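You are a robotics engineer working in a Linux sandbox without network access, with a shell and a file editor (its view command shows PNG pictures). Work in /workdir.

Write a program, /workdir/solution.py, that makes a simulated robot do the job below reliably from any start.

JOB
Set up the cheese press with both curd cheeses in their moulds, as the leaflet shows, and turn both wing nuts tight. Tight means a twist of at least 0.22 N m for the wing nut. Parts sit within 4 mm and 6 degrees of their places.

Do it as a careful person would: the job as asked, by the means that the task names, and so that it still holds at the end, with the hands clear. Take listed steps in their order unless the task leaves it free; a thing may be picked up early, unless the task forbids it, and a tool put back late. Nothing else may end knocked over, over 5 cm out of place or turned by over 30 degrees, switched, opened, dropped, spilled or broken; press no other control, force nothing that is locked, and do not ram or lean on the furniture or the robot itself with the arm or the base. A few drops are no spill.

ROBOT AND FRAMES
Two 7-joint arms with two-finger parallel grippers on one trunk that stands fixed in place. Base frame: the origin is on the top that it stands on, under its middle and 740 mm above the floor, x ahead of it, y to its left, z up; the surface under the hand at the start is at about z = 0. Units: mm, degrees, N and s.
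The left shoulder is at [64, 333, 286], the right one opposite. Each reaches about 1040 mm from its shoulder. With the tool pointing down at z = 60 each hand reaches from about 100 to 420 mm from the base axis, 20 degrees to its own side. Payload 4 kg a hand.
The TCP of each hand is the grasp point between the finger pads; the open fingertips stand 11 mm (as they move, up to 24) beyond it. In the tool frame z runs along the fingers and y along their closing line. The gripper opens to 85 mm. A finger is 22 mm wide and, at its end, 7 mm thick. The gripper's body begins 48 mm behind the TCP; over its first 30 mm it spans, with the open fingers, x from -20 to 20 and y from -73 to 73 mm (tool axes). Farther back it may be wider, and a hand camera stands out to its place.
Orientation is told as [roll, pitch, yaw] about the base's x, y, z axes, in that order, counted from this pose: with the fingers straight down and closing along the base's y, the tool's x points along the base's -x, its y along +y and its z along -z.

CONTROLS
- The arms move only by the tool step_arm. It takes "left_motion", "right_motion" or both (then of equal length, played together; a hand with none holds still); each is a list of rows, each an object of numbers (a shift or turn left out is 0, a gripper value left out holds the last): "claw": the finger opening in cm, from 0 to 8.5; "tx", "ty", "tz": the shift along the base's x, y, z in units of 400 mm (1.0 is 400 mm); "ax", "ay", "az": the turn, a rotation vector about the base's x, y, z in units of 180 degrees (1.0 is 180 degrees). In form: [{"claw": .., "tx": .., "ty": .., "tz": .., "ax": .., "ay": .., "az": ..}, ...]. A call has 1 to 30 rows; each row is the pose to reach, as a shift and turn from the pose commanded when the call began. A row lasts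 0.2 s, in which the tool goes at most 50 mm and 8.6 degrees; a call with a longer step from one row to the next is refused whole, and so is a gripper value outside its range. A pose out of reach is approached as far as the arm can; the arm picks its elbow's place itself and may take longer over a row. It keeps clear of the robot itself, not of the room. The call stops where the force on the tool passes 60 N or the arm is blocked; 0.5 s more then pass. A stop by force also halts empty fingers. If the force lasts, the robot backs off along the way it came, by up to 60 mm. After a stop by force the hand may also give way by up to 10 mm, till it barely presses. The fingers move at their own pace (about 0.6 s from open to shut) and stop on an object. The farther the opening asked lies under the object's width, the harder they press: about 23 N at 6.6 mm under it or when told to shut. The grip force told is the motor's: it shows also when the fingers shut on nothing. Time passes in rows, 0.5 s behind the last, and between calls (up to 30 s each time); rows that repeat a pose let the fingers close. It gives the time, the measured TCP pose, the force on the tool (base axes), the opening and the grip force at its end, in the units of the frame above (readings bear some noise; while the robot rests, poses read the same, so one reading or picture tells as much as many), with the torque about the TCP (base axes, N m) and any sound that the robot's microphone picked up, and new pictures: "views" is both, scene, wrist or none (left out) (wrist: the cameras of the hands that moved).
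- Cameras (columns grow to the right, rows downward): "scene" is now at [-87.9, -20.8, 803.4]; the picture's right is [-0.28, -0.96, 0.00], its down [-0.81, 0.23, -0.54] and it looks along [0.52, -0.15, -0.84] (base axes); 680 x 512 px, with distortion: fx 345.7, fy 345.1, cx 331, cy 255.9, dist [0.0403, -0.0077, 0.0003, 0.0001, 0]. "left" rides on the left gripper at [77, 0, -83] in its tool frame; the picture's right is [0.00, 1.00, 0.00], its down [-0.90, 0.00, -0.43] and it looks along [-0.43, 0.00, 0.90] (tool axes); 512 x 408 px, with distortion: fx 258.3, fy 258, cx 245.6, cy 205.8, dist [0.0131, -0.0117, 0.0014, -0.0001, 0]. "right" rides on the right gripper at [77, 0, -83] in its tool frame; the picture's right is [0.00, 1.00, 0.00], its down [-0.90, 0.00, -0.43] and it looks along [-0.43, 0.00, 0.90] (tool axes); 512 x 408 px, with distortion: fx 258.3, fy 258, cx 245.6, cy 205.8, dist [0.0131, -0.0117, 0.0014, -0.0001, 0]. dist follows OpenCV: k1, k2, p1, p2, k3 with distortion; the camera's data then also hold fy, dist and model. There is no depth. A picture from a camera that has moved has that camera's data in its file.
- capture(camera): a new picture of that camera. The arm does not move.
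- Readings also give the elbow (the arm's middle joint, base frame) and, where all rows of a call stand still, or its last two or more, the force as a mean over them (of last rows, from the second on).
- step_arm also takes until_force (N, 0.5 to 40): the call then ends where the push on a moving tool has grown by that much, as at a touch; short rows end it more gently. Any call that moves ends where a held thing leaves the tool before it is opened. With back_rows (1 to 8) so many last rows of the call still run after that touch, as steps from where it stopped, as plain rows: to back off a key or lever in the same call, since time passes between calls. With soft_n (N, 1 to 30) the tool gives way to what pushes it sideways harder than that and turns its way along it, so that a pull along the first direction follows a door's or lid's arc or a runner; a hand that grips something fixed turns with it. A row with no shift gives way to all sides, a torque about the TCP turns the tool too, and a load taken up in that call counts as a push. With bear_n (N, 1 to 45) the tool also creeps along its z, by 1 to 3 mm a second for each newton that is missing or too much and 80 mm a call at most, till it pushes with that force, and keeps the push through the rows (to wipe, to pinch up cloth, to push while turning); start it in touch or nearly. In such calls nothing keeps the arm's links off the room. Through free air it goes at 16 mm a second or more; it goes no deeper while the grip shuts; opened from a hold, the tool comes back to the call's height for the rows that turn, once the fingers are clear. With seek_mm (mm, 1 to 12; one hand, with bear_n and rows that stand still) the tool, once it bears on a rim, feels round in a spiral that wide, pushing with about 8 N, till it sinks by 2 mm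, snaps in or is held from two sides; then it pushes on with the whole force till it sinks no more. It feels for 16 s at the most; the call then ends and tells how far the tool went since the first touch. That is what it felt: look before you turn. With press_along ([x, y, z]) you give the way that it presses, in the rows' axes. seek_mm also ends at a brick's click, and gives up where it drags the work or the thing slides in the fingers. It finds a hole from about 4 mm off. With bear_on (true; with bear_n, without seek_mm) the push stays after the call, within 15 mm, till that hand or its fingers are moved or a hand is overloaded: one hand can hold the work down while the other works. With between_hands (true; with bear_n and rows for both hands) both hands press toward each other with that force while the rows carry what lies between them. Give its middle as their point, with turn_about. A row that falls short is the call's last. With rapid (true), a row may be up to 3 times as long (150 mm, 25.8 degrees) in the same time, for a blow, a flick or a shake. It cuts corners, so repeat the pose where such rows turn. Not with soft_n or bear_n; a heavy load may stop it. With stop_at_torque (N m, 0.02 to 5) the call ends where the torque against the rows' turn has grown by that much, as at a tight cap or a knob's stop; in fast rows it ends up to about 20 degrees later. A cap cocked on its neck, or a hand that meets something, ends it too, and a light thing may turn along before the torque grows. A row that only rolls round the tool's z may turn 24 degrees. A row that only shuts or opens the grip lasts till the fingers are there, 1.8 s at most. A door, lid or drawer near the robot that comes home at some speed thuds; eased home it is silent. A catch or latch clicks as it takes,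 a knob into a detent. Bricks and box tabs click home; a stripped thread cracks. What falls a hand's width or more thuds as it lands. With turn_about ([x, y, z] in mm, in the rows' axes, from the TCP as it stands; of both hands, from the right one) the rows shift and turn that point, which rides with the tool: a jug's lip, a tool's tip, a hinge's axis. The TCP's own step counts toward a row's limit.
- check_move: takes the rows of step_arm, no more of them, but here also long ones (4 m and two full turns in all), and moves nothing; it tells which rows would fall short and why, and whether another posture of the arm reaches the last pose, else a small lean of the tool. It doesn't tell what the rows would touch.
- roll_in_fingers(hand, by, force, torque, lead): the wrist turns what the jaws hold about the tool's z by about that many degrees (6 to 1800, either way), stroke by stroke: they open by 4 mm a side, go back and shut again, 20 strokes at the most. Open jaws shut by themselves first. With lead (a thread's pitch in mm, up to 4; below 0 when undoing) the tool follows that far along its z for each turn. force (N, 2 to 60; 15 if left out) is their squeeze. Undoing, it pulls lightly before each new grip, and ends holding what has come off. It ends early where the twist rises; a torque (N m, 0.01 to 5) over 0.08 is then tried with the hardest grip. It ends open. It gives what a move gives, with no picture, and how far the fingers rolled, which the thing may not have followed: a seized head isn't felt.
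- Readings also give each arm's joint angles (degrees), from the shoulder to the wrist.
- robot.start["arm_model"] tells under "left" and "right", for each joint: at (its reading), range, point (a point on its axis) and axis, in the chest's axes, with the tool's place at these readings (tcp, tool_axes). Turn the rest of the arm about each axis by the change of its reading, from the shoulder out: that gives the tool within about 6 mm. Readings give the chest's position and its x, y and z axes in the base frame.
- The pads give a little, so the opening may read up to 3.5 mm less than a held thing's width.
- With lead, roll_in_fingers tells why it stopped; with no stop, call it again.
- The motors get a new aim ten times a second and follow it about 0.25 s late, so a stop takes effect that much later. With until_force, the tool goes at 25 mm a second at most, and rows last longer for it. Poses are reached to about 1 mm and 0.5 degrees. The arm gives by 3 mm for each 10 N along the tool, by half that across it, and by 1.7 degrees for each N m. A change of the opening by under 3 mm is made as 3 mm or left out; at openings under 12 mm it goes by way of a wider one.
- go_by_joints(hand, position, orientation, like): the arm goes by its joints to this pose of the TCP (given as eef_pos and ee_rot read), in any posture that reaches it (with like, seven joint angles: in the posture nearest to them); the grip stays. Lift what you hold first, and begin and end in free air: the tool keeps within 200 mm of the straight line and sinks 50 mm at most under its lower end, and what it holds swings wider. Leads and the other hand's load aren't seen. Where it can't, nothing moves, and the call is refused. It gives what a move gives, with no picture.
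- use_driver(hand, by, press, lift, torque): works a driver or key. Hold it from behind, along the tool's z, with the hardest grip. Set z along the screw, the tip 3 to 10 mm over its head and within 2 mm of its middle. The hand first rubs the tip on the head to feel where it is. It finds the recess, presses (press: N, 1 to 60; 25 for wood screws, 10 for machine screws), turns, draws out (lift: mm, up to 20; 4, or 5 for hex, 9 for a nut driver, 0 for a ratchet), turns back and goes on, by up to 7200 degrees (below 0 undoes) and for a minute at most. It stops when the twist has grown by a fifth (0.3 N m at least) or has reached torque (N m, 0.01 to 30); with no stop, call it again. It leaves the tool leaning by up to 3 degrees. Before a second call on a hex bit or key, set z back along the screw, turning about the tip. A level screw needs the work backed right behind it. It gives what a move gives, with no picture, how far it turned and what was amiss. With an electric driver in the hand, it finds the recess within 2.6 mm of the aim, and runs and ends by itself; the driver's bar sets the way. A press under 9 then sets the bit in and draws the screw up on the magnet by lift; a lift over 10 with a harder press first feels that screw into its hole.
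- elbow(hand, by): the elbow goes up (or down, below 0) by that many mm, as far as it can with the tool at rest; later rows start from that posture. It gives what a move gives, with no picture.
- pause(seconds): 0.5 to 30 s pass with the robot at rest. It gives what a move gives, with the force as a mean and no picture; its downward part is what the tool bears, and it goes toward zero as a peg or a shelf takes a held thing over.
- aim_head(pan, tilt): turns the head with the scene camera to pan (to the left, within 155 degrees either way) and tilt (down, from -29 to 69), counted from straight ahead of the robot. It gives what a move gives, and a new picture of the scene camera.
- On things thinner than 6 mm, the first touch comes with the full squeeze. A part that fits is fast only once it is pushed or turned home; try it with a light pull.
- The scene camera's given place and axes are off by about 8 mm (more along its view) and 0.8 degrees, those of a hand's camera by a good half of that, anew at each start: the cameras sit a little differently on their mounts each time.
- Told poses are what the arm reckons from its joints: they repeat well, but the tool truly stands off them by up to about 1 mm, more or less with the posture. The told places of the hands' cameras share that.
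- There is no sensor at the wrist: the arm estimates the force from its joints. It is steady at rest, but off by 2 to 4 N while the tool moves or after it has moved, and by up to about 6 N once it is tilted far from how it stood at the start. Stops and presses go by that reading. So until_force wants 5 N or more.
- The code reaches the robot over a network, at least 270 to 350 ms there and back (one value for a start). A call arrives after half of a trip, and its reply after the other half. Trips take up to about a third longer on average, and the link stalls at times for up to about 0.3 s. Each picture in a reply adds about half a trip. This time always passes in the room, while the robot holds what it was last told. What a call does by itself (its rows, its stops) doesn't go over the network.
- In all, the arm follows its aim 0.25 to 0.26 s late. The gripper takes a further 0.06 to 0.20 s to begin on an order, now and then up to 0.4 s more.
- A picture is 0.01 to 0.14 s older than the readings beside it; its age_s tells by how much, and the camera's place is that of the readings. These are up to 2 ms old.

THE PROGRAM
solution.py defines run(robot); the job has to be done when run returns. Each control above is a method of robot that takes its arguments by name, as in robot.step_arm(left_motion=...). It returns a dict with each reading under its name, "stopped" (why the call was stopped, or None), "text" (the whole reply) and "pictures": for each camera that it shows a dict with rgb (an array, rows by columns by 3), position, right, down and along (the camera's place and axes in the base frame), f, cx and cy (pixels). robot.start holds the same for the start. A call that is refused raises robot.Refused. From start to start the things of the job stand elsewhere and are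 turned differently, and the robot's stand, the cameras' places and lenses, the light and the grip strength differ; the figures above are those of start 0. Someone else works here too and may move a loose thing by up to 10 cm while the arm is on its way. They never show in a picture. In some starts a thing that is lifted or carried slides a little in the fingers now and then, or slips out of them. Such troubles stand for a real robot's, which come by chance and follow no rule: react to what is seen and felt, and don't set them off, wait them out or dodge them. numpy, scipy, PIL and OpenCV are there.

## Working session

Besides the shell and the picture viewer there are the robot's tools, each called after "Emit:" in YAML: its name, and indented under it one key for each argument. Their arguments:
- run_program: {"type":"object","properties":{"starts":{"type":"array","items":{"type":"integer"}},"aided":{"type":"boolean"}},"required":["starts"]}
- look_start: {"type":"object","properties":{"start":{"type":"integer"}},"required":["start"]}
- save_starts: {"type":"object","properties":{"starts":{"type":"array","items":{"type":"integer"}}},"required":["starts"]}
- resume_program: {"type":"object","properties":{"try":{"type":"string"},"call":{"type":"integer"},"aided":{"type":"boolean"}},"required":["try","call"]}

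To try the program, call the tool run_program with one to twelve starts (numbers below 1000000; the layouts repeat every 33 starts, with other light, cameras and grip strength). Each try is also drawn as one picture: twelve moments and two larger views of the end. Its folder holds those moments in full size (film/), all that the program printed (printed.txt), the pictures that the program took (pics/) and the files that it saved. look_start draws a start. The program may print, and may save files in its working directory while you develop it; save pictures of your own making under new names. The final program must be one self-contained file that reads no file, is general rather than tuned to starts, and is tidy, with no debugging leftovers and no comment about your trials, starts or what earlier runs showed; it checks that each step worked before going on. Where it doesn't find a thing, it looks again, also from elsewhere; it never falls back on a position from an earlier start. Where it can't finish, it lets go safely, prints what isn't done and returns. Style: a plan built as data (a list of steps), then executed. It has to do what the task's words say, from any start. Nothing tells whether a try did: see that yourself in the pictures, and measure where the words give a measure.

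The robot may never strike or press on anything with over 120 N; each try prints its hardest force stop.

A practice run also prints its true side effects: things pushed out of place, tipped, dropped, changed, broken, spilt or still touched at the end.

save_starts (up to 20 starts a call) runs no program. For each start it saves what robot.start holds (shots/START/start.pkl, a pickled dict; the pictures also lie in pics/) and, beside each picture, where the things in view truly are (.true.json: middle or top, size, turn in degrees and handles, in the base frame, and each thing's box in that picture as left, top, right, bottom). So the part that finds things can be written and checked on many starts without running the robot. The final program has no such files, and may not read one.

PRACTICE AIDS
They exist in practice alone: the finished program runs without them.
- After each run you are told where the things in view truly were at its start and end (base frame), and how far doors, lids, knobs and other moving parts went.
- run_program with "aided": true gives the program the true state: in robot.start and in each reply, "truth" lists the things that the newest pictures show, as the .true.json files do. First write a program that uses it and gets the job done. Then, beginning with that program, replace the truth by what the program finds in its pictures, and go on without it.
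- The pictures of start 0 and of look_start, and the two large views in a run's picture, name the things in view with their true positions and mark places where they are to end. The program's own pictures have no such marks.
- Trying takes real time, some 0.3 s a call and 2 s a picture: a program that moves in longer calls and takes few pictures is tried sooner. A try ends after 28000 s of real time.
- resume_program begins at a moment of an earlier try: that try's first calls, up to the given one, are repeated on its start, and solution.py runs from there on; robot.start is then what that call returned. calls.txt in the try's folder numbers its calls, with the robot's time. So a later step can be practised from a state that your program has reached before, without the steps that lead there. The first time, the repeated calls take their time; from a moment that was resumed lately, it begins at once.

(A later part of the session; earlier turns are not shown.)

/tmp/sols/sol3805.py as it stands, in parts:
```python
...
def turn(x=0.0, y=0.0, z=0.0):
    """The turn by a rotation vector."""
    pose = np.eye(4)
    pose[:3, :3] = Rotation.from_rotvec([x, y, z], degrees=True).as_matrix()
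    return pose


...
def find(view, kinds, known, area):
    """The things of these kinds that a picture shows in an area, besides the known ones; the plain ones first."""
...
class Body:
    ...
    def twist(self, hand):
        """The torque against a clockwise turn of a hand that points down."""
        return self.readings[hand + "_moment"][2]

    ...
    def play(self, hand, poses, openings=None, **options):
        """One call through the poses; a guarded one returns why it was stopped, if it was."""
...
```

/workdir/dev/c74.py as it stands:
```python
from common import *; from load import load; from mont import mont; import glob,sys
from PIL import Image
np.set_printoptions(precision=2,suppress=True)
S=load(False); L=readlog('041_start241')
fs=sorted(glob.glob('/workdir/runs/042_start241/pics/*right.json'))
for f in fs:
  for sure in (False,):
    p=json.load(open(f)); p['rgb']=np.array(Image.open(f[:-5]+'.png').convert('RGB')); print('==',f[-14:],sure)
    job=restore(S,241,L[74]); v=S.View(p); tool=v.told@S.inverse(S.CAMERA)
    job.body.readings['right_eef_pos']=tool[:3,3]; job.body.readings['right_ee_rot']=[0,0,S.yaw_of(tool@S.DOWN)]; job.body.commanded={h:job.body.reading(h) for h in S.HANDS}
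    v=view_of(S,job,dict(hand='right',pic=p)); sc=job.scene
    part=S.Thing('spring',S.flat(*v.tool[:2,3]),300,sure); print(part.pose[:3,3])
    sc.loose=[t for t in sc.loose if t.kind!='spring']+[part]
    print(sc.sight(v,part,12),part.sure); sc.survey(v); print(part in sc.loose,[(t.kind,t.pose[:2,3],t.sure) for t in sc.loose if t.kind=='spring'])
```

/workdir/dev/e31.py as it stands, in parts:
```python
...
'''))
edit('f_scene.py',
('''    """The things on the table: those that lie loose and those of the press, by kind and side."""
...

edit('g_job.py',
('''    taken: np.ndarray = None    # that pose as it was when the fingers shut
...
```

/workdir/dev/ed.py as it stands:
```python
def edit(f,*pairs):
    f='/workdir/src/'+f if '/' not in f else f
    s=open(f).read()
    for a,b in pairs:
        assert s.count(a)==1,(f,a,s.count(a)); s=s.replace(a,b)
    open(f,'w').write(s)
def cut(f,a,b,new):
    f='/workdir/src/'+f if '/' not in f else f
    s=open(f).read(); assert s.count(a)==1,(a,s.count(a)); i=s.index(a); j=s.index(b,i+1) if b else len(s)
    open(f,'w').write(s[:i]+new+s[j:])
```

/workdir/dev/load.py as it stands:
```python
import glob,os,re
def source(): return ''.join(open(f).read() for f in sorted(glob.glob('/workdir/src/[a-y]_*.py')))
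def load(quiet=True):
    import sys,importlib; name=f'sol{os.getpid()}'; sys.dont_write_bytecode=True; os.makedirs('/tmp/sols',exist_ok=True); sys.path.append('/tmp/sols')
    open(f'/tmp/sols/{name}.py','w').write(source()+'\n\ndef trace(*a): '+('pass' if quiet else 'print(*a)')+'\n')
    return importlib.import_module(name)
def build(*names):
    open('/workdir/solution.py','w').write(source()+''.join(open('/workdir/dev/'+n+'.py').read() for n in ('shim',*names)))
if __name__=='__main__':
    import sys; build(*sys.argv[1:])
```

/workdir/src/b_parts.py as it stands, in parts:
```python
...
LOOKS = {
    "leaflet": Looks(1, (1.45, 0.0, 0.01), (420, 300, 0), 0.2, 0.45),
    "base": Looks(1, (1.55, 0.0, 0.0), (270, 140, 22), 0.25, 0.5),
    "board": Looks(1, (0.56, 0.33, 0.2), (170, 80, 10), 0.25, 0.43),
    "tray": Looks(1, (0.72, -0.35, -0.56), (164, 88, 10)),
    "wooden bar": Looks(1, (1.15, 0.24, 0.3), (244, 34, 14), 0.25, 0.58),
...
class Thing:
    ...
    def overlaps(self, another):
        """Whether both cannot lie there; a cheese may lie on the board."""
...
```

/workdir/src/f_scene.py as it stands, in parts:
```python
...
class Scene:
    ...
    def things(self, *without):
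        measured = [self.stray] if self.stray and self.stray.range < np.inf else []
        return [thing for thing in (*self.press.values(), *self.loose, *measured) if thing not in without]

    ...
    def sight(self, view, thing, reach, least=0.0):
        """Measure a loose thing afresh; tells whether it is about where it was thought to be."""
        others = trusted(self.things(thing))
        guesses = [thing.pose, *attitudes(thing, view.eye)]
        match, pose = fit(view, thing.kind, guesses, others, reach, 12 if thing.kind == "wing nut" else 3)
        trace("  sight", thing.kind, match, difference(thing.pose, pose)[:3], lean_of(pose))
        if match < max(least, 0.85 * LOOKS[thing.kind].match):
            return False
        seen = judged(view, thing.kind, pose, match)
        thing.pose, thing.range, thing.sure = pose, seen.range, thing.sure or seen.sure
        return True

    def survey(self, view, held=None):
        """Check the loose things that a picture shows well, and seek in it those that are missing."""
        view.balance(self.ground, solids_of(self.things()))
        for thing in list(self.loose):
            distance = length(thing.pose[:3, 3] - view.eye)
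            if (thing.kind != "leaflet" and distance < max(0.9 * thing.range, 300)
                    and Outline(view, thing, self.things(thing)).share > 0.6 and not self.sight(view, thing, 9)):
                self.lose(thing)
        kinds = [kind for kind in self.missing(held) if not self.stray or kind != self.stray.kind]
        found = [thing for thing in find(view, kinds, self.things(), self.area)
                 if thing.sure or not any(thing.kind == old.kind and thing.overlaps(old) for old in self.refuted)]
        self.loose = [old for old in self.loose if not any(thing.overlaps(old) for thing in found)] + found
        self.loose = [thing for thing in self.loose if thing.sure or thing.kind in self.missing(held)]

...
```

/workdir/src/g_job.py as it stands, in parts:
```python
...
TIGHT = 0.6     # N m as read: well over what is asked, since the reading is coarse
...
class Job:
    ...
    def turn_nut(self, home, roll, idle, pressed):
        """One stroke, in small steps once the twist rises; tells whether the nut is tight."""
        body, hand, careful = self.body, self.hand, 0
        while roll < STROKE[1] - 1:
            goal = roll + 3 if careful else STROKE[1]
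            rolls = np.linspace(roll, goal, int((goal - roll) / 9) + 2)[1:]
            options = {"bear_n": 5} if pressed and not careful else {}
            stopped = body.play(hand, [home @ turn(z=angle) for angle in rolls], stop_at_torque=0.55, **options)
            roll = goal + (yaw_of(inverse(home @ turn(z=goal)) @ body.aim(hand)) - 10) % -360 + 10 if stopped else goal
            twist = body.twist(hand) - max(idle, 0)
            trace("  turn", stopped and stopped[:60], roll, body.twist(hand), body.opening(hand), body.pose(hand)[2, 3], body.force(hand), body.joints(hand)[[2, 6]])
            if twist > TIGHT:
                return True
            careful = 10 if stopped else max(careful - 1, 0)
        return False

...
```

```bash
cd /workdir; sed -n 95,106p src/b_parts.py; cd dev; python3 - <<'E'
from ed import edit
edit('f_scene.py',
("""        found = [thing for thing in find(view, kinds, self.things(), self.area)
                 if thing.sure or not any(thing.kind == old.kind and thing.overlaps(old) for old in self.refuted)]
""","""        found = [thing for thing in find(view, kinds, self.things(), self.area) if thing.sure
                 or not any(thing.kind == old.kind and thing.overlaps(old) for old in self.loose + self.refuted)]
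"""),
("""        if match < max(least, 0.85 * LOOKS[thing.kind].match):
""","""        if match < max(least, LOOKS[thing.kind].match * (0.65 if thing.sure and thing.kind == "spring" else 0.85)):
"""))
edit('g_job.py',
("""            stopped = body.play(hand, [home @ turn(z=angle) for angle in rolls], stop_at_torque=0.55, **options)
""","""            stopped = body.play(hand, [home @ turn(z=angle) for angle in rolls],
                                stop_at_torque=1.0 if careful else 0.55, **options)
"""),
("""            twist = body.twist(hand) - max(idle, 0)
""","""            twist = body.twist(hand) - np.clip(idle, 0, 0.2)
"""),
("""            if twist > TIGHT:
""","""            if twist > TIGHT or careful and stopped:
"""))
E
python3 c74.py 2>&1 | grep -v candidate | tail -20; grep -h "  turn\|stroke" ../runs/041_start241/trace.txt | head -90
```

```text
@dataclass(frozen=True)
class Looks:
    """How a kind of thing is picked out in a picture."""
    count: int
    colour: tuple       # brightness, redness and yellowness against the table; None: grey and rich in edges
    face: tuple         # length, width and height of the face that shows it; no length: a disc
    hint: float = 0.25  # the least likeness of that face over its surroundings
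    match: float = 0.45  # the least agreement of its outline with the picture


  sight red bar 0.7847037765462483 [ 0.71 -0.02  0.06] 0.000246040915404262
  sight board 0.6168455909152747 [0.6  1.33 0.01] 1.735073077195706e-05
  sight spring 0.42706778027632175 [ 0.1   0.05 -0.  ] 7.871404088081626e-06
True [('spring', array([ 412.98, -473.3 ]), np.False_)]
== 337_right.json False
[ 411.57 -474.11    0.  ]
  sight spring 0.4423275697274738 [ 1.33  0.69 -0.  ] 1.0933637455190016e-05
True True
  sight red bar 0.7901363306955268 [ 0.69 -0.22  0.08] 6.373064282036098e-05
  sight board 0.6333901310493558 [0.47 1.27 0.01] 1.7266503426137054e-05
  sight spring 0.4502160406766374 [0.23 1.12 0.  ] 1.619921597029155e-05
True [('spring', array([ 413.12, -472.31]), True)]
== 338_right.json False
[ 411.57 -474.11    0.  ]
  sight spring 0.42312312538090613 [ 1.61  0.89 -0.01] 3.323143241174159e-05
True False
  sight red bar 0.7846653688981067 [ 0.7  -0.18  0.08] 6.651767956667844e-05
  sight board 0.6123553853673211 [ 0.48  1.29 -0.01] 4.220786122274553e-05
  sight spring 0.445035273280272 [-0.06  1.03  0.01] 7.393896667355496e-06
True [('spring', array([ 413.12, -472.19]), True)]
867   turn None 180.00 0.14 18.10 179.34 [-0.9 -0.9  6.7] [ 31.3 -67. ]
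867   stroke -1 153.05 True 0.14 [-0.54  0.22  0.  ] [-0.9 -0.9  6.7]
882   turn None 180.00 -0.03 16.60 176.54 [-2.7 -0.1  6.3] [ -6.2 -81.4]
882   stroke -1 152.51 True -0.03 [-0.74  0.22  0.  ] [-2.7 -0.1  6.3]
895   turn None 180.00 -0.02 16.30 177.04 [ 2.7 -0.8  0.1] [ -7.5 -82.8]
895   stroke -1 151.89 False -0.02 [ 0.16 -0.18 -1.43] [ 2.7 -0.8  0.1]
909   turn None 180.00 -0.10 16.60 176.44 [ 2.9 -1.6  0. ] [ -9.3 -83.2]
909   stroke -1 151.26 False -0.10 [-0.14  0.12 -1.4 ] [ 2.9 -1.6  0. ]
922   turn None 180.00 -0.04 16.30 176.54 [ 1.   0.9 -0.2] [-10.9 -83.7]
922   stroke -1 150.64 False -0.04 [-0.34  0.22 -0.68] [ 1.   0.9 -0.2]
936   turn None 180.00 0.16 16.30 175.44 [ 2.2  0.1 -0.7] [-12.1 -84.2]
936   stroke -1 150.01 False 0.16 [ 0.26 -0.18 -1.15] [ 2.2  0.1 -0.7]
949   turn None 180.00 0.20 16.30 174.84 [ 3.3 -0.1 -1. ] [-13.6 -85.2]
949   stroke -1 149.39 False 0.20 [ 0.06 -0.18 -1.13] [ 3.3 -0.1 -1. ]
962   turn None 180.00 0.01 16.30 175.04 [-1.   1.   0.1] [-14.9 -85.4]
962   stroke -1 148.76 False 0.01 [-0.64  0.32 -0.3 ] [-1.   1.   0.1]
976   turn None 180.00 -0.07 16.30 173.64 [1.9 0.1 0.1] [-16.9 -86.3]
976   stroke -1 148.14 False -0.07 [-0.24  0.02 -1.08] [1.9 0.1 0.1]
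990   turn None 180.00 -0.05 16.30 173.14 [ 0.1  0.4 -3.7] [-18.4 -86.6]
990   stroke -1 147.51 False -0.05 [-0.44  0.22 -0.95] [ 0.1  0.4 -3.7]
1015   turn None 180.00 0.17 18.10 180.26 [ 2.3 -0.2  5.2] [  -6.3 -150.2]
1015   stroke 1 153.68 True 0.17 [0.41 0.12 0.  ] [ 2.3 -0.2  5.2]
1030   turn None 180.00 -0.01 16.60 177.46 [ 0.5 -2.7  3.6] [ -36.3 -154. ]
1030   stroke 1 153.52 True -0.01 [ 0.01 -0.48  0.  ] [ 0.5 -2.7  3.6]
1043   turn None 180.00 -0.05 16.30 177.76 [-1.1 -0.3 -1.1] [ -37.6 -153.9]
1043   stroke 1 152.89 False -0.05 [ 0.41 -0.08 -1.72] [-1.1 -0.3 -1.1]
1057   turn None 180.00 0.05 16.30 176.96 [-0.5  0.2  0.4] [ -39.7 -154. ]
1057   stroke 1 152.27 False 0.05 [ 0.31 -0.38 -1.9 ] [-0.5  0.2  0.4]
1072   turn None 180.00 0.05 16.30 176.36 [ 1.2  1.6 -4.7] [ -41.4 -154.7]
1072   stroke 1 151.64 False 0.05 [ 0.11 -0.28 -1.87] [ 1.2  1.6 -4.7]
1086   turn None 180.00 0.08 16.30 175.66 [ 2.6 -1.1  0.2] [ -42.6 -155.8]
1086   stroke 1 151.02 False 0.08 [ 0.41  0.12 -1.95] [ 2.6 -1.1  0.2]
1100   turn None 180.00 0.02 16.30 175.66 [-0.3 -0.4 -1. ] [ -44.6 -156. ]
1100   stroke 1 150.39 False 0.02 [ 0.21 -0.18 -1.32] [-0.3 -0.4 -1. ]
1114   turn None 180.00 -0.03 16.60 174.56 [-0.4  0.7 -1.3] [ -47.4 -156.7]
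1114   stroke 1 149.77 False -0.03 [ 0.21 -0.18 -1.8 ] [-0.4  0.7 -1.3]
1128   turn None 180.00 -0.01 16.30 174.06 [ 1.3  0.8 -0.8] [ -48.3 -157.5]
1128   stroke 1 149.14 False -0.01 [ 0.41  0.02 -1.67] [ 1.3  0.8 -0.8]
1143   turn None 180.00 0.08 16.30 173.36 [ 0.2  1.6 -0.8] [ -50.1 -157.9]
1143   stroke 1 148.52 False 0.08 [ 0.21  0.12 -1.75] [ 0.2  1.6 -0.8]
1158   turn None 180.00 0.01 16.30 173.06 [ 0.  -0.6 -1. ] [ -52.3 -158.9]
1158   stroke 1 147.89 False 0.01 [ 0.51 -0.08 -1.42] [ 0.  -0.6 -1. ]
1172   turn None 180.00 0.11 16.30 172.06 [ 1.3  0.9 -3.8] [ -53.2 -159.6]
1172   stroke 1 147.27 False 0.11 [ 0.41 -0.28 -2.03] [ 1.3  0.9 -3.8]
1189   turn None 180.00 0.14 16.60 172.26 [ 1.8  1.  -4.2] [ -53.3 -158.8]
1189   stroke 1 146.64 False 0.14 [ 0.01 -0.08 -1.83] [ 1.8  1.  -4.2]
1203   turn stopped in row 13 (right hand): the torque grew by the amoun 88.41 0.00 16.60 172.56 [-1.1  0.8  0. ] [-78.5 -86. ]
1204   turn None 91.41 0.12 16.60 172.56 [-0.5 -1.4  1.6] [-77.6 -87.6]
1205   turn None 94.41 0.15 16.60 172.56 [ 0.4 -0.8  1.4] [-76.5 -89.5]
1206   turn None 97.41 0.23 16.60 172.56 [ 0.3  0.4 -0.6] [-75.6 -91.2]
1207   turn None 100.41 0.30 16.60 172.36 [-1.6 -0.2 -0.1] [-74.5 -93.1]
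1208   turn None 103.41 0.25 16.60 172.36 [ 0.2 -0.6 -1. ] [-73.4 -95.1]
1210   turn None 106.41 0.23 17.00 172.36 [-0.4  0.3 -1.3] [-72.1 -97.5]
1211   turn None 109.41 0.15 17.00 172.36 [-0.4  1.4 -0.2] [ -72.4 -100.4]
1212   turn None 112.41 0.24 17.00 172.36 [-0.2 -0.4  0.1] [ -71.2 -102.6]
1213   turn None 115.41 0.23 17.00 172.36 [ 0.   0.5 -0.5] [ -70.2 -104.5]
1214   turn None 118.41 0.24 17.80 172.26 [-1.6 -0.2  0.4] [ -69.1 -106.8]
1216   turn stopped in row 7 (right hand): the torque grew by the amount 159.76 0.60 17.00 171.96 [ 0.1 -0.8  1.3] [ -57.4 -141.7]
1217   turn None 162.76 1.12 18.10 171.86 [-1.1 -1.6  1.1] [ -56.8 -143.5]
1217   stroke 1 146.02 False 1.12 [ 0.21  0.12 -2.23] [-1.1 -1.6  1.1]
1246   turn None 180.00 0.25 18.10 174.30 [2.9 2.4 0.3] [  26.2 -129.3]
1246   stroke -1 147.62 False 0.25 [0.74 0.57 0.1 ] [2.9 2.4 0.3]
1260   turn None 180.00 0.29 17.00 173.80 [ 3.4 -0.5 -0.7] [  -2.5 -140.3]
1260   stroke -1 147.49 False 0.29 [ 0.64  0.07 -0.28] [ 3.4 -0.5 -0.7]
1275   turn stopped in row 22 (right hand): the torque grew by the amoun 174.09 0.45 17.00 173.70 [ 1.   0.  -0.2] [  -6.8 -136.4]
1276   turn stopped in row 1 (right hand): the torque grew by the amount 174.36 0.62 17.00 173.70 [ 0.8 -0.2 -0.4] [  -6.7 -136.7]
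1278   turn stopped in row 1 (right hand): the torque grew by the amount 174.91 0.68 17.80 173.70 [ 0.4  0.6 -1.4] [  -6.5 -137.2]
1279   turn stopped in row 1 (right hand): the torque grew by the amount 175.18 0.73 17.80 173.70 [ 0.5  0.3 -0.4] [  -6.4 -137.4]
1280   turn stopped in row 1 (right hand): the torque grew by the amount 175.18 0.81 17.80 173.70 [0.3 0.4 0. ] [  -6.3 -137.7]
1282   turn stopped in row 1 (right hand): the torque grew by the amount 175.18 0.69 17.80 173.70 [-0.2 -0.1 -1.6] [  -6.2 -137.8]
1283   turn stopped in row 1 (right hand): the torque grew by the amount 175.45 0.69 17.80 173.70 [-1.  -0.5  0.2] [  -6.1 -138. ]
1284   turn stopped in row 1 (right hand): the torque grew by the amount 175.45 0.67 17.80 173.70 [ 0.2 -1.1  0.4] [  -6.  -138.2]
1286   turn stopped in row 1 (right hand): the torque grew by the amount 175.73 0.68 17.80 173.70 [ 1.3 -0.6 -0.4] [  -6.  -138.2]
1287   turn stopped in row 1 (right hand): the torque grew by the amount 175.73 0.65 17.80 173.70 [0.9 0.2 0. ] [  -5.9 -138.2]
1288   turn stopped in row 1 (right hand): the torque grew by the amount 175.73 0.56 17.80 173.70 [ 0.7 -0.6 -0.6] [  -5.9 -138.2]
1290   turn stopped in row 1 (right hand): the torque grew by the amount 175.73 0.61 17.80 173.60 [0.9 0.3 1.4] [  -5.8 -138.2]
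1291   turn stopped in row 1 (right hand): the torque grew by the amount 175.73 0.60 17.80 173.60 [ 0.6 -0.3  0.7] [  -5.7 -138.4]
1292   turn stopped in row 1 (right hand): the torque grew by the amount 175.73 0.59 17.80 173.60 [ 0.1 -0.8  1.4] [  -5.7 -138.5]
1294   turn stopped in row 1 (right hand): the torque grew by the amount 175.73 0.69 17.80 173.60 [ 0.   0.3 -0.6] [  -5.6 -138.5]
1295   turn stopped in row 1 (right hand): the torque grew by the amount 175.73 0.70 17.80 173.60 [ 1.1  0.6 -0.2] [  -5.5 -138.6]
1296   turn stopped in row 1 (right hand): the torque grew by the amount 175.73 0.67 17.80 173.60 [0.4 0.3 0.4] [  -5.5 -138.4]
1298   turn stopped in row 1 (right hand): the torque grew by the amount 175.73 0.76 17.80 173.60 [ 0.3  0.  -0.2] [  -5.4 -138.5]
1299   turn stopped in row 1 (right hand): the torque grew by the amount 175.73 0.64 17.80 173.60 [ 1.6 -0.8  0. ] [  -5.4 -138.6]
1300   turn stopped in row 1 (right hand): the torque grew by the amount 175.73 0.66 17.80 173.60 [ 1.5 -0.7 -0.4] [  -5.3 -138.7]
1302   turn stopped in row 1 (right hand): the torque grew by the amount 175.73 0.69 17.80 173.60 [ 0.5 -0.9 -0.4] [  -5.2 -138.8]
1303   turn stopped in row 1 (right hand): the torque grew by the amount 175.73 0.64 17.80 173.60 [0.5 0.3 1.8] [  -5.2 -138.6]
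1304   turn stopped in row 1 (right hand): the torque grew by the amount 175.73 0.64 17.80 173.60 [0.7 0.4 1. ] [  -5.2 -138.7]
1306   turn stopped in row 1 (right hand): the torque grew by the amount 175.73 0.68 17.80 173.60 [-0.6 -0.1  0.7] [  -5.1 -138.9]
1307   turn stopped in row 1 (right hand): the torque grew by the amount 175.73 0.73 17.80 173.60 [-0.6 -0.4 -0.4] [  -5.  -139.1]
1308   turn stopped in row 1 (right hand): the torque grew by the amount 175.73 0.72 17.80 173.60 [ 0.7 -1.2 -0.6] [  -4.9 -139.2]
```

```bash
cd /workdir; grep -h "  turn stopped" runs/*/trace.txt | sed 's/^[0-9]* *turn //; s/row [0-9]*/row N/' | cut -c1-55 | sort | uniq -c; ls runs | tail -20
```

```text
    375 stopped in row N (left hand): the torque grew by the am
    804 stopped in row N (right hand): the torque grew by the a
037_start225
038_start224
039_start220
039_start225
039_start228
039_start231
040_start235
040_start236
040_start237
040_start238
040_start239
040_start240
040_start241
040_start242
040_start243
040_start244
040_start245
040_start246
041_start241
042_start241
```

```bash
cd /workdir/dev; python3 load.py && python3 -c "import ast;ast.parse(open('/workdir/solution.py').read())"; tail -30 ../solution.py
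```

```text
def init(self,robot):
    global JOB
    _init(self,robot); JOB=self; pickle.dump({k:v for k,v in robot.start.items() if k!='pictures'},open('start.pkl','wb'))
def call(self,control,**a):
    import time
    t0=self.readings['time']; j0=self.joints(a['hand']) if control=='go_by_joints' else None; cpu=time.process_time()-CPU[0]
    try: r=_call(self,control,**a)
    except self.robot.Refused as e: trace('REFUSED',control,str(e)[:200]); raise
    finally: CPU[0]=time.process_time()
    COUNT[1]+=1
    if j0 is not None: trace('  swing',a['hand'],r['time']-t0-min(cpu,30),cpu,np.round(self.joints(a['hand'])-j0),'miss',np.round(self.joints(a['hand'])-a['like']),length(np.array(r[a['hand']+'_eef_pos'])-a['position']))
    for l in r.get('text','').splitlines():
        if any(w in l for w in('sound','hear','thud','crack','short')): trace('TEXT',COUNT[1],l[:150])
    return r
def state():
    s=JOB.scene
    return dict(mounts=dict(JOB.body.mounts),press={k:t.pose for k,t in s.press.items()},loose=[(t.kind,t.pose,t.range,t.sure) for t in s.loose],hand=JOB.hand,commanded=dict(JOB.body.commanded),offsets={h:o.copy() for h,o in JOB.body.offsets.items()},held=JOB.held and JOB.held.kind,grasp=JOB.grasp and (JOB.grasp.grip.__dict__,JOB.grasp.pose),lost=dict(s.lost),calls=COUNT[1])
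def look(self,hand):
    v=_look(self,hand); p=dict(self.readings['pictures'][hand]); p['rgb']=cv2.imencode('.jpg',p['rgb'],[cv2.IMWRITE_JPEG_QUALITY,98,cv2.IMWRITE_JPEG_SAMPLING_FACTOR,cv2.IMWRITE_JPEG_SAMPLING_FACTOR_444])[1]
    pickle.dump(dict(state(),hand=hand,pic=p,truth=self.readings.get('truth'),readings={k:x for k,x in self.readings.items() if k not in('pictures','text','truth')}),LOG); LOG.flush()
    trace('picture',COUNT[0],'call',COUNT[1]); COUNT[0]+=1
    for t in self.readings.get('truth') or []:
        if JOB.held and NAMES[t['name']]==JOB.held.kind and length(t['centre']-v.tool[:3,3])<70: trace('  truly held',carry(inverse(v.tool),np.array(t['centre'])),t['tilt'])
    return v
def carry_out(job,step):
    trace('STEP',step.text,'call',COUNT[1]); return _carry(job,step)
def run(robot):
    try: _run(robot)
    except Exception: print(traceback.format_exc()[-400:]); trace(traceback.format_exc())
Job.__init__,Body.look,Body.call=init,look,call
```

Emit:
run_program:
  starts: [241,247,248]

```text
start 241: the program ran to its end; ended at 1363 s after 478 calls; force stops 0; side effects: none; picture: runs/043_start241/film.png
truly, at the start (base frame, mm): cheese press base middle [293.0, -167.0, 80.0], turned -86.0 degrees; whey tray middle [255.0, 110.0, 9.0], turned -90.0 degrees; wooden press bar middle [332.0, -446.0, 8.0], turned -92.0 degrees; red top bar middle [407.0, -302.0, 6.0], turned 91.0 degrees; cheese mould middle [441.0, -105.0, 24.0], turned -69.0 degrees; curd cheese middle [148.0, -171.0, 17.0], turned -22.0 degrees; wooden follower middle [471.0, 331.0, 14.0], turned -74.0 degrees; cheese mould middle [432.0, 179.0, 24.0], turned -4.0 degrees; curd cheese middle [423.0, -671.0, 17.0], turned -129.0 degrees; wooden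 follower middle [144.0, 241.0, 14.0], turned 152.0 degrees; press spring middle [413.0, -475.0, 12.0], turned -57.0 degrees; wing nut middle [412.0, 41.0, 9.0], turned 6.0 degrees; wing nut middle [125.0, 77.0, 9.0], turned 137.0 degrees; cheese press leaflet middle [595.0, -126.0, 133.0], turned -89.0 degrees; curd board middle [250.0, -415.0, 5.0], turned -90.0 degrees
truly, at the end (base frame, mm): cheese press base middle [293.0, -167.0, 80.0], turned -86.0 degrees; whey tray middle [293.0, -167.0, 33.0], turned 94.0 degrees; wooden press bar middle [293.0, -166.0, 102.0], turned -86.0 degrees; red top bar middle [294.0, -166.0, 139.0], turned 94.0 degrees; cheese mould middle [296.0, -209.0, 51.0], turned -64.0 degrees; wooden follower middle [297.0, -208.0, 79.0], turned -85.0 degrees; press spring middle [300.0, -267.0, 121.0], turned 85.0 degrees; cheese mould middle [291.0, -127.0, 52.0], turned 0.0 degrees; wooden follower middle [290.0, -127.0, 80.0], turned 126.0 degrees; press spring middle [286.0, -66.0, 122.0], turned 69.0 degrees; wing nut middle [286.0, -65.0, 155.0], turned 11.0 degrees; wing nut middle [300.0, -268.0, 154.0], turned -60.0 degrees; curd board middle [250.0, -415.0, 5.0], turned -90.0 degrees
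set the tray in its place: the tray is not where it was
The press is set up and both wing nuts are tight.

start 247: the program ran to its end; ended at 1372 s after 502 calls; force stops 0; side effects: none; picture: runs/043_start247/film.png
truly, at the start (base frame, mm): cheese press base middle [498.0, -111.0, 80.0], turned 150.0 degrees; whey tray middle [234.0, -11.0, 9.0], turned 2.0 degrees; wooden press bar middle [889.0, 83.0, 8.0], turned -175.0 degrees; red top bar middle [913.0, 163.0, 6.0], turned 178.0 degrees; cheese mould middle [37.0, 161.0, 24.0], turned -12.0 degrees; curd cheese middle [806.0, -125.0, 17.0], turned -116.0 degrees; wooden follower middle [230.0, 98.0, 14.0], turned 31.0 degrees; press spring middle [686.0, -136.0, 12.0], turned 124.0 degrees; cheese mould middle [208.0, 280.0, 24.0], turned -84.0 degrees; curd cheese middle [628.0, 136.0, 17.0], turned -16.0 degrees; wooden follower middle [430.0, 161.0, 14.0], turned -55.0 degrees; press spring middle [597.0, 66.0, 12.0], turned -109.0 degrees; wing nut middle [294.0, 275.0, 9.0], turned -46.0 degrees; wing nut middle [275.0, -122.0, 9.0], turned 101.0 degrees; cheese press leaflet middle [601.0, 332.0, 133.0], turned -2.0 degrees; curd board middle [765.0, 0.0, 5.0], turned 0.0 degrees
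truly, at the end (base frame, mm): cheese press base middle [498.0, -111.0, 80.0], turned 150.0 degrees; whey tray middle [498.0, -110.0, 33.0], turned 151.0 degrees; wooden press bar middle [498.0, -110.0, 102.0], turned 150.0 degrees; red top bar middle [498.0, -110.0, 139.0], turned 150.0 degrees; cheese mould middle [533.0, -130.0, 52.0], turned -102.0 degrees; wooden follower middle [466.0, -91.0, 80.0], turned 2.0 degrees; cheese mould middle [465.0, -90.0, 52.0], turned -98.0 degrees; wooden follower middle [532.0, -129.0, 79.0], turned -99.0 degrees; wing nut middle [587.0, -161.0, 154.0], turned 118.0 degrees; wing nut middle [409.0, -60.0, 155.0], turned -131.0 degrees; cheese press leaflet middle [601.0, 332.0, 133.0], turned -2.0 degrees
set the tray in its place: the tray is not where it was
The press is set up and both wing nuts are tight.

start 248: the program ran to its end; ended at 1541 s after 529 calls; force stops 0; side effects: none; picture: runs/043_start248/film.png
truly, at the start (base frame, mm): cheese press base middle [399.0, -144.0, 80.0], turned -90.0 degrees; whey tray middle [374.0, 103.0, 9.0], turned -4.0 degrees; wooden press bar middle [548.0, -482.0, 8.0], turned -77.0 degrees; red top bar middle [519.0, -216.0, 6.0], turned -84.0 degrees; cheese mould middle [349.0, 331.0, 24.0], turned -4.0 degrees; curd cheese middle [253.0, -573.0, 17.0], turned -101.0 degrees; wooden follower middle [534.0, 169.0, 14.0], turned -100.0 degrees; press spring middle [388.0, -632.0, 12.0], turned 82.0 degrees; cheese mould middle [559.0, 276.0, 24.0], turned -38.0 degrees; curd cheese middle [286.0, -378.0, 27.0], turned 173.0 degrees; wooden follower middle [354.0, 231.0, 14.0], turned 68.0 degrees; press spring middle [207.0, -154.0, 12.0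], turned 8.0 degrees; wing nut middle [193.0, 203.0, 9.0], turned -172.0 degrees; wing nut middle [495.0, 23.0, 9.0], turned -9.0 degrees; curd board middle [269.0, -432.0, 5.0], turned -83.0 degrees; cheese press leaflet middle [664.0, -95.0, 133.0], turned -92.0 degrees
truly, at the end (base frame, mm): cheese press base middle [399.0, -144.0, 80.0], turned -90.0 degrees; whey tray middle [400.0, -144.0, 33.0], turned -89.0 degrees; wooden press bar middle [399.0, -144.0, 102.0], turned -90.0 degrees; red top bar middle [400.0, -144.0, 139.0], turned -89.0 degrees; cheese mould middle [401.0, -184.0, 52.0], turned -3.0 degrees; wooden follower middle [399.0, -103.0, 80.0], turned -159.0 degrees; press spring middle [399.0, -43.0, 122.0], turned -172.0 degrees; cheese mould middle [399.0, -104.0, 52.0], turned -116.0 degrees; wooden follower middle [402.0, -184.0, 80.0], turned 98.0 degrees; press spring middle [401.0, -245.0, 121.0], turned 82.0 degrees; wing nut middle [398.0, -42.0, 155.0], turned 106.0 degrees; wing nut middle [400.0, -246.0, 154.0], turned -110.0 degrees; curd board middle [269.0, -432.0, 5.0], turned -83.0 degrees
set the tray in its place: the right arm was stopped: stopped in row 6 (right hand): the held thing left the tool; the commanded pose is now the measured one
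set the first mould in its place: the left arm was stopped: stopped in row 7 (left hand): the held thing left the tool; the commanded pose is now the measured one
set the second spring in its place: the left arm was stopped: stopped (left hand): the held thing left the tool; the commanded pose is now the measured one
set the red bar in its place: the right arm was stopped: stopped in row 7 (right hand): the held thing left the tool; the commanded pose is now the measured one
The press is set up and both wing nuts are tight.
```

```bash
cd /workdir; for s in 241 247 248; do echo == $s; grep -h "  turn\|stroke\|SCREW\|  nut" runs/043_start$s/trace.txt | grep -v "turn None 180\|stroke" | cut -c1-130; done
```

```text
== 241
899   nut -1 0.39 [-0.07 -0.02  0.05] 153.55 5.06
899 SCREW -1 right 2.05 [ 49.42  11.13   0.   110.51  -0.    58.36  55.58]
1062   nut -1 0.29 [ 0.11 -0.01 -8.08] 145.42 67.27
1081   nut 1 0.64 [ 0.04 -0.21  0.45] 153.95 79.18
1081 SCREW 1 left 1.96 [ 68.    51.66   0.    40.73   0.01  87.62 -83.  ]
1277   turn stopped in row 14 (left hand): the torque grew by the amount 89.89 0.49 17.00 174.51 [-0.5 -3.   0.3] [20.8 29.9]
1278   turn None 92.89 1.04 17.80 174.51 [-0.1 -2.1  0.7] [20.4 31.7]
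1283   nut 1 0.51 [-0.05 -0.01 -9.26] 144.24 120.41
1289   nut -1 0.60 [-0.01 -0.3  -4.62] 148.88 68.53
1289 SCREW -1 left 1.48 [ 60.05  24.01   0.    91.7    0.    64.29 -60.05]
1325   turn stopped in row 5 (left hand): the torque grew by the amount  7.45 0.55 17.00 174.36 [ 0.1 -0.2  1.2] [ -3.8 -39.5]
1326   turn None 10.45 0.97 17.80 174.36 [-0.7 -0.6  1.2] [ -4.4 -37.5]
1331   nut -1 0.66 [-0.04 -0.17 -7.62] 145.88 9.92
1336   nut 1 0.62 [ 0.13 -0.45 -8.28] 145.22 121.94
1336 SCREW 1 left 1.62 [ 68.14  51.65   0.    40.75   0.01  87.61 -83.14]
1346   turn stopped in row 6 (left hand): the torque grew by the amount  89.42 0.45 17.00 174.07 [ 2.6 -2.   0.3] [-18.   14.4]
1347   turn None 92.42 0.89 17.80 173.97 [ 1.8 -2.3  0.3] [-18.5  16.5]
1352   nut 1 0.53 [-0.02 -0.01 -9.4 ] 144.10 118.64
== 247
888   nut -1 0.54 [-0.03  0.11 -0.25] 153.25 104.99
888 SCREW -1 left 1.37 [ 47.92  32.64   0.    77.2    0.    70.17 -62.95]
1046   nut -1 0.43 [-0.    0.21 -7.34] 146.16 154.57
1060   nut 1 0.66 [ 0.16 -0.04 -0.73] 152.77 151.04
1060 SCREW 1 right 1.68 [17.58 36.63  0.   70.01  0.   73.35 57.44]
1267   turn stopped in row 13 (right hand): the torque grew by the amoun 94.02 -0.04 16.80 174.68 [-0.8 -0.9  0.2] [ 19.1 -41.9]
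1268   turn None 97.02 0.20 16.80 174.68 [-1.1 -2.   0.5] [ 19.7 -43.7]
1269   turn None 100.02 0.20 16.80 174.68 [-1.3 -2.1  1.6] [ 20.4 -46.3]
1270   turn None 103.02 0.19 16.80 174.68 [-1.  -2.5  0.8] [ 21.1 -48.9]
1271   turn None 106.02 0.46 17.30 174.68 [-0.7 -2.2  0.7] [ 21.8 -51.4]
1272   turn None 109.02 0.28 17.30 174.68 [-2.2  0.1 -0.2] [ 22.5 -54.3]
1273   turn None 112.02 0.31 17.60 174.68 [-3.1 -0.3 -1.2] [ 23.3 -56.8]
1274   turn None 115.02 0.21 17.60 174.68 [-3.1 -2.2 -1.3] [ 24.  -59.5]
1276   turn None 118.02 0.16 17.90 174.68 [-2.1 -2.1 -1.4] [ 24.7 -62.2]
1277   turn None 121.02 0.01 17.90 174.68 [-1.5 -2.3 -1. ] [ 25.5 -65. ]
1278   turn None 124.02 -0.11 17.90 174.68 [-0.6 -1.9 -0.6] [ 26.2 -67.7]
1280   turn stopped in row 5 (right hand): the torque grew by the amount 148.90 0.34 16.80 174.78 [-1.6 -0.5 -0.3] [ 32.2 -90.5]
1281   turn None 151.90 0.81 17.30 174.78 [-1.8 -1.3  1.5] [ 32.8 -92.7]
1286   nut 1 0.48 [ 0.44  0.1  -9.49] 144.01 123.11
1296   nut -1 0.60 [-0.13 -0.03 -7.35] 146.15 155.63
1296 SCREW -1 right 1.73 [37.48 22.21  0.   94.62  0.   63.16 67.54]
1319   turn stopped in row 4 (right hand): the torque grew by the amount 5.98 -0.42 16.30 174.08 [-1.1 -0.3 -0.9] [-2.5 44.8]
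1320   turn None 8.98 0.12 16.80 174.08 [-0.5 -1.1 -1. ] [-2.1 43.2]
1321   turn None 11.98 0.24 16.80 174.08 [ 0.5 -2.9 -0.1] [-1.4 40.4]
1322   turn None 14.98 0.27 16.80 174.08 [-1.  -2.3  0.3] [-0.7 38. ]
1323   turn None 17.98 0.48 17.30 174.08 [-0.5 -2.   0.4] [-0.1 35.5]
1324   turn None 20.98 0.40 17.30 174.08 [-1.8 -2.1  0.9] [ 0.5 33. ]
1325   turn None 23.98 0.40 17.30 174.08 [-2.  -1.6  0.1] [ 1.2 30.3]
1326   turn None 26.98 0.36 17.30 174.08 [-1.5 -1.4 -1.3] [ 1.9 27.7]
1328   turn None 29.98 0.33 17.30 174.08 [-2.9 -1.4  0.4] [ 2.6 25. ]
1329   turn None 32.98 0.41 17.30 174.08 [-2.  -1.5 -0.1] [ 3.3 22.5]
1330   turn None 35.98 0.49 17.30 173.98 [-1.5 -2.1  0.5] [ 3.9 19.9]
1332   turn stopped in row 5 (right hand): the torque grew by the amount 66.65 0.25 17.30 173.88 [-0.7 -0.9  1.1] [11.3 -8.6]
1333   turn None 69.65 0.73 17.60 173.88 [-0.7 -1.1  2. ] [ 11.7 -10.4]
1334   turn None 72.65 0.97 17.90 173.88 [ 0.  -1.4  0.7] [ 12.3 -12.7]
1339   nut -1 0.46 [ 0.2  -0.32 -7.99] 145.51 48.04
1344   nut 1 0.54 [ 0.3  -0.09 -9.26] 144.24 125.08
1344 SCREW 1 right 1.44 [17.65 36.6   0.   70.06  0.   73.33 57.37]
1356   turn stopped in row 6 (right hand): the torque grew by the amount 144.26 -0.32 16.80 174.73 [-1.2 -1.3  1.2] [ 36.2 -83.6]
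1357   turn None 147.26 0.31 16.80 174.73 [-1.4 -1.3  2.4] [ 36.8 -85.6]
1358   turn None 150.26 0.59 17.30 174.73 [-2.7 -1.5  3.1] [ 37.4 -88.1]
1359   turn None 153.26 0.95 17.30 174.73 [-2.  -2.6  2.6] [ 37.9 -90.2]
1364   nut 1 0.53 [ 0.63  0.11 -9.13] 144.37 118.31
== 248
1087   nut -1 0.58 [-0.01 -0.07  0.63] 154.13 167.59
1087 SCREW -1 right 1.27 [ 40.31  22.7    0.    93.83   0.    63.47 124.7 ]
1268   nut -1 0.54 [-0.08 -0.12 -7.46] 146.04 128.16
1276   nut 1 0.59 [-0.01 -0.    0.08] 153.58 151.88
1276 SCREW 1 right 1.71 [ 13.59  11.63   0.   109.91   0.    58.48  61.41]
1468   turn stopped in row 6 (right hand): the torque grew by the amount 18.98 0.49 17.20 172.68 [-2.   0.2  1.6] [-61.7  -5.1]
1469   turn None 21.98 1.08 18.50 172.58 [-1.3 -0.1  1.5] [-61.1  -6.5]
1474   nut 1 0.47 [-0.03  0.04 -7.98] 145.52 71.25
1480   nut -1 0.55 [ 0.01  0.01 -8.28] 145.22 128.12
1480 SCREW -1 right 1.56 [40.35 22.79  0.   93.7   0.   63.52 79.66]
1502   turn stopped in row 5 (right hand): the torque grew by the amount 9.52 -0.12 16.80 174.17 [-0.4  1.  -0.2] [ 1.  55.6]
1503   turn None 12.52 0.14 16.80 174.17 [-0.1 -0.2 -0.2] [ 1.5 53.8]
1504   turn None 15.52 0.42 17.20 174.17 [ 0.9 -1.  -0.5] [ 2.1 51.4]
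1505   turn None 18.52 0.56 17.50 173.87 [ 1.2 -1.9 -0.3] [ 2.7 49. ]
1506   turn None 21.52 0.77 17.50 173.87 [ 1.5 -2.2 -0.7] [ 3.3 46.6]
1507   turn None 24.52 0.78 18.20 173.87 [ 1.2 -2.3 -0.4] [ 4.  43.9]
1508   turn None 27.52 0.76 18.20 173.87 [ 1.3 -3.  -0.8] [ 4.6 41.4]
1509   turn None 30.52 0.80 18.20 173.77 [ 1.4 -3.4 -0.9] [ 5.3 38.8]
1514   nut -1 0.46 [ 0.11 -0.   -6.21] 147.29 106.36
1518   nut 1 0.51 [ 0.01 -0.   -7.85] 145.65 71.00
1518 SCREW 1 right 1.50 [ 13.61  11.56   0.   109.99   0.    58.46  76.39]
1527   turn stopped in row 6 (right hand): the torque grew by the amount 34.21 0.58 17.50 174.12 [-1.  -0.5  0.8] [ 7.5 29.8]
1528   turn None 37.21 1.03 18.50 174.22 [-0.6 -1.3  0.7] [ 7.9 27.6]
1533   nut 1 0.47 [ 0.01 -0.   -7.64] 145.86 70.03
```

View /workdir/runs/043_start247/film.png

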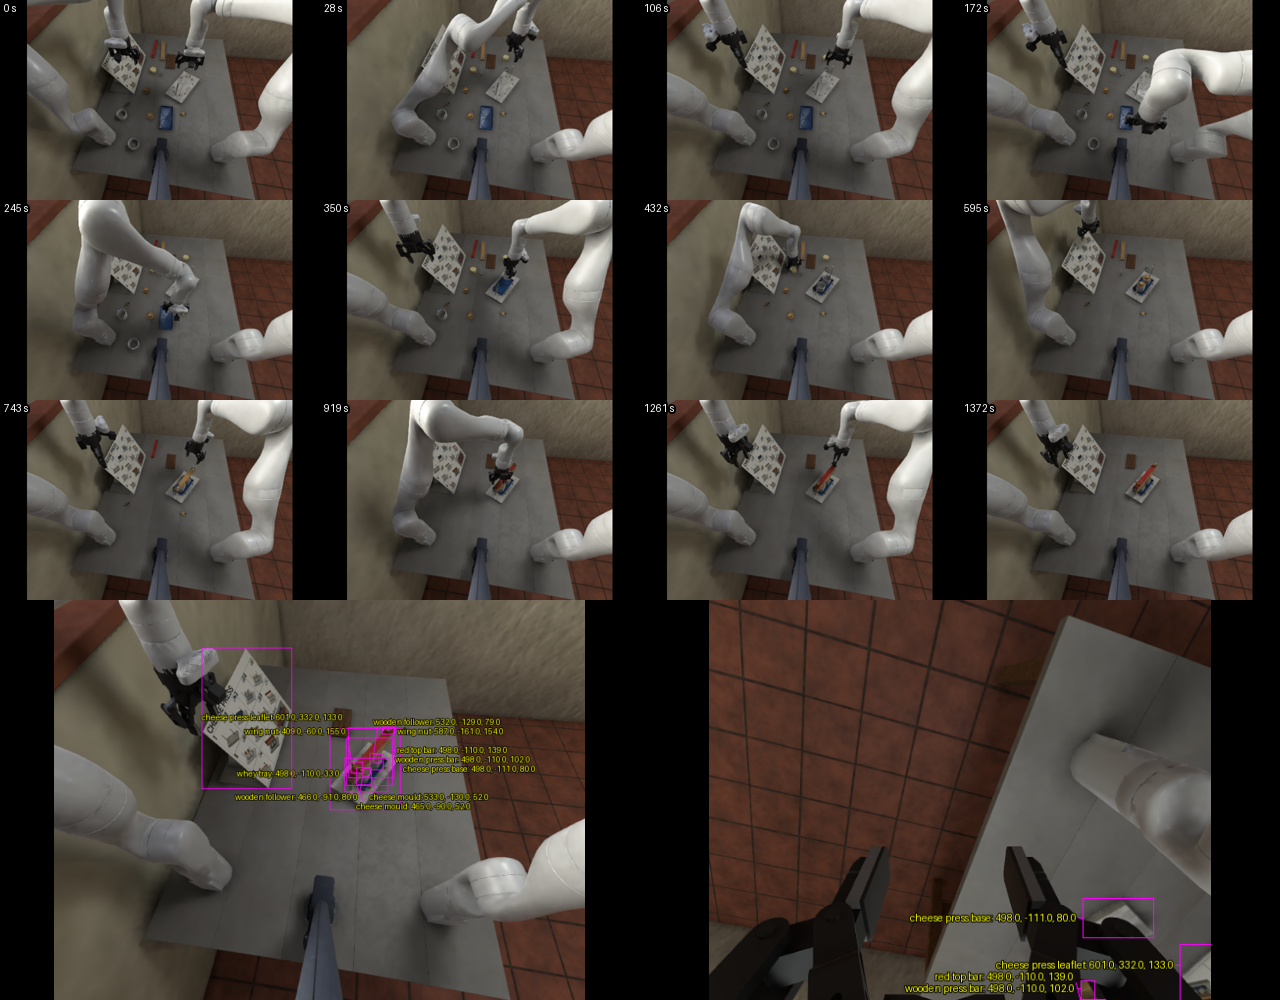

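```bash
cd /workdir/dev; cat common.py | head -60; grep -n "turn(z=-15)" -r ../src*/g_job.py | head
```

```text
STARTS={}
import os,json,pickle,numpy as np,cv2
def truth(s):
    return json.load(open(f'/workdir/shots/{s%33}/pics/000_scene.true.json'))['things']
def start(s):
    return pickle.load(open(f'/workdir/shots/{s}/start.pkl','rb'))
def readlog(run):
    f=open(f'/workdir/runs/{run}/log.pkl','rb'); L=[]
    if os.path.exists(f'/workdir/runs/{run}/start.pkl'): STARTS[int(run.split('start')[1])]=pickle.load(open(f'/workdir/runs/{run}/start.pkl','rb'))
    while f.peek(1):
        x=pickle.load(f); L+=x if isinstance(x,list) else [x]
    for l in L:
        if 'pic' in l and l['pic']['rgb'].ndim<3: l['pic']['rgb']=cv2.imdecode(l['pic']['rgb'],1)
    return L
NAMES={'cheese press base':'base','whey tray':'tray','wooden press bar':'wooden bar','red top bar':'red bar','cheese mould':'mould','curd cheese':'cheese','wooden follower':'follower','press spring':'spring','wing nut':'wing nut','curd board':'board','cheese press leaflet':'leaflet'}
def things_of(S,truth):
    return [S.Thing(NAMES[t['name']],S.flat(*t['centre'][:2],t['yaw'],max(0,t['foot_top_z'][0]))) for t in truth]
def overlay(view,outs,zoom=4,pad=12,poses=None,box=None):
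    tr=[o.trace(o.thing.pose if poses is None else p)[0] for o,p in zip(outs,poses or outs)]
    al=np.vstack(tr)
    if box is None:
        lo=np.maximum(al.min(0)-pad,0).astype(int); hi=np.minimum(al.max(0)+pad,view.rgb.shape[1::-1]).astype(int)
    else: lo,hi=np.array(box[:2]),np.array(box[2:])
    if zoom>20: zoom=zoom/max(hi-lo)
    im=view.rgb[lo[1]:hi[1],lo[0]:hi[0]]; im=(255*(im/np.percentile(im,99.7)).clip(0,1)**0.8).astype(np.uint8)
    im=cv2.resize(im,None,fx=zoom,fy=zoom,interpolation=cv2.INTER_CUBIC)
    for p in (al-lo+.5)*zoom-.5: cv2.circle(im,(int(p[0]*16),int(p[1]*16)),16,(0,255,0),-1,cv2.LINE_AA,4)
    return im
class R: pass
def restore(S,s,l):
    r=R(); r.start=STARTS.get(s) or start(s); job=S.Job(r); sc=job.scene; b=job.body
    b.readings.update(l['readings']); b.mounts=l['mounts']; b.commanded=l['commanded']; b.offsets={h:o.copy() if o.shape==(4,4) else np.eye(4) for h,o in l['offsets'].items()}
    sc.press={k:S.Thing(k[0],p) for k,p in l['press'].items()}; sc.loose=[S.Thing(*x) for x in l['loose']]
    sc.set_leaflet(sc.loose_ones('leaflet')[0]); job.hand=l['hand']; g=l['grasp']; job.grasp=None if g is None else S.Grasp(S.Grip(**g[0]),g[1],0) if isinstance(g,tuple) else S.Grasp(S.GRIPS[l['held'] or 'mould'][0],g,0)
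    if l['held']: job.held=S.Thing(l['held'],b.pose(job.hand)@S.inverse(job.grasp.pose))
    return job
def view_of(S,job,l):
    job.body.robot.capture=lambda camera:{'pictures':{camera:l['pic']}}
    return job.body.look(l['hand'])
../src/g_job.py:811:            body.glide(hand, body.aim(hand) @ turn(z=-15))
../src_020/g_job.py:776:            body.glide(hand, body.aim(hand) @ turn(z=-15))
../src_024/g_job.py:778:            body.glide(hand, body.aim(hand) @ turn(z=-15))
../src_026/g_job.py:806:            body.glide(hand, body.aim(hand) @ turn(z=-15))
../src_029/g_job.py:809:            body.glide(hand, body.aim(hand) @ turn(z=-15))
../src_040/g_job.py:811:            body.glide(hand, body.aim(hand) @ turn(z=-15))
../src_before_019/g_job.py:737:            body.glide(hand, body.aim(hand) @ turn(z=-15))
../src_before_fallen/g_job.py:576:            body.glide(hand, body.aim(hand) @ turn(z=-15))
../src_before_wiring/g_job.py:576:            body.glide(hand, body.aim(hand) @ turn(z=-15))
```

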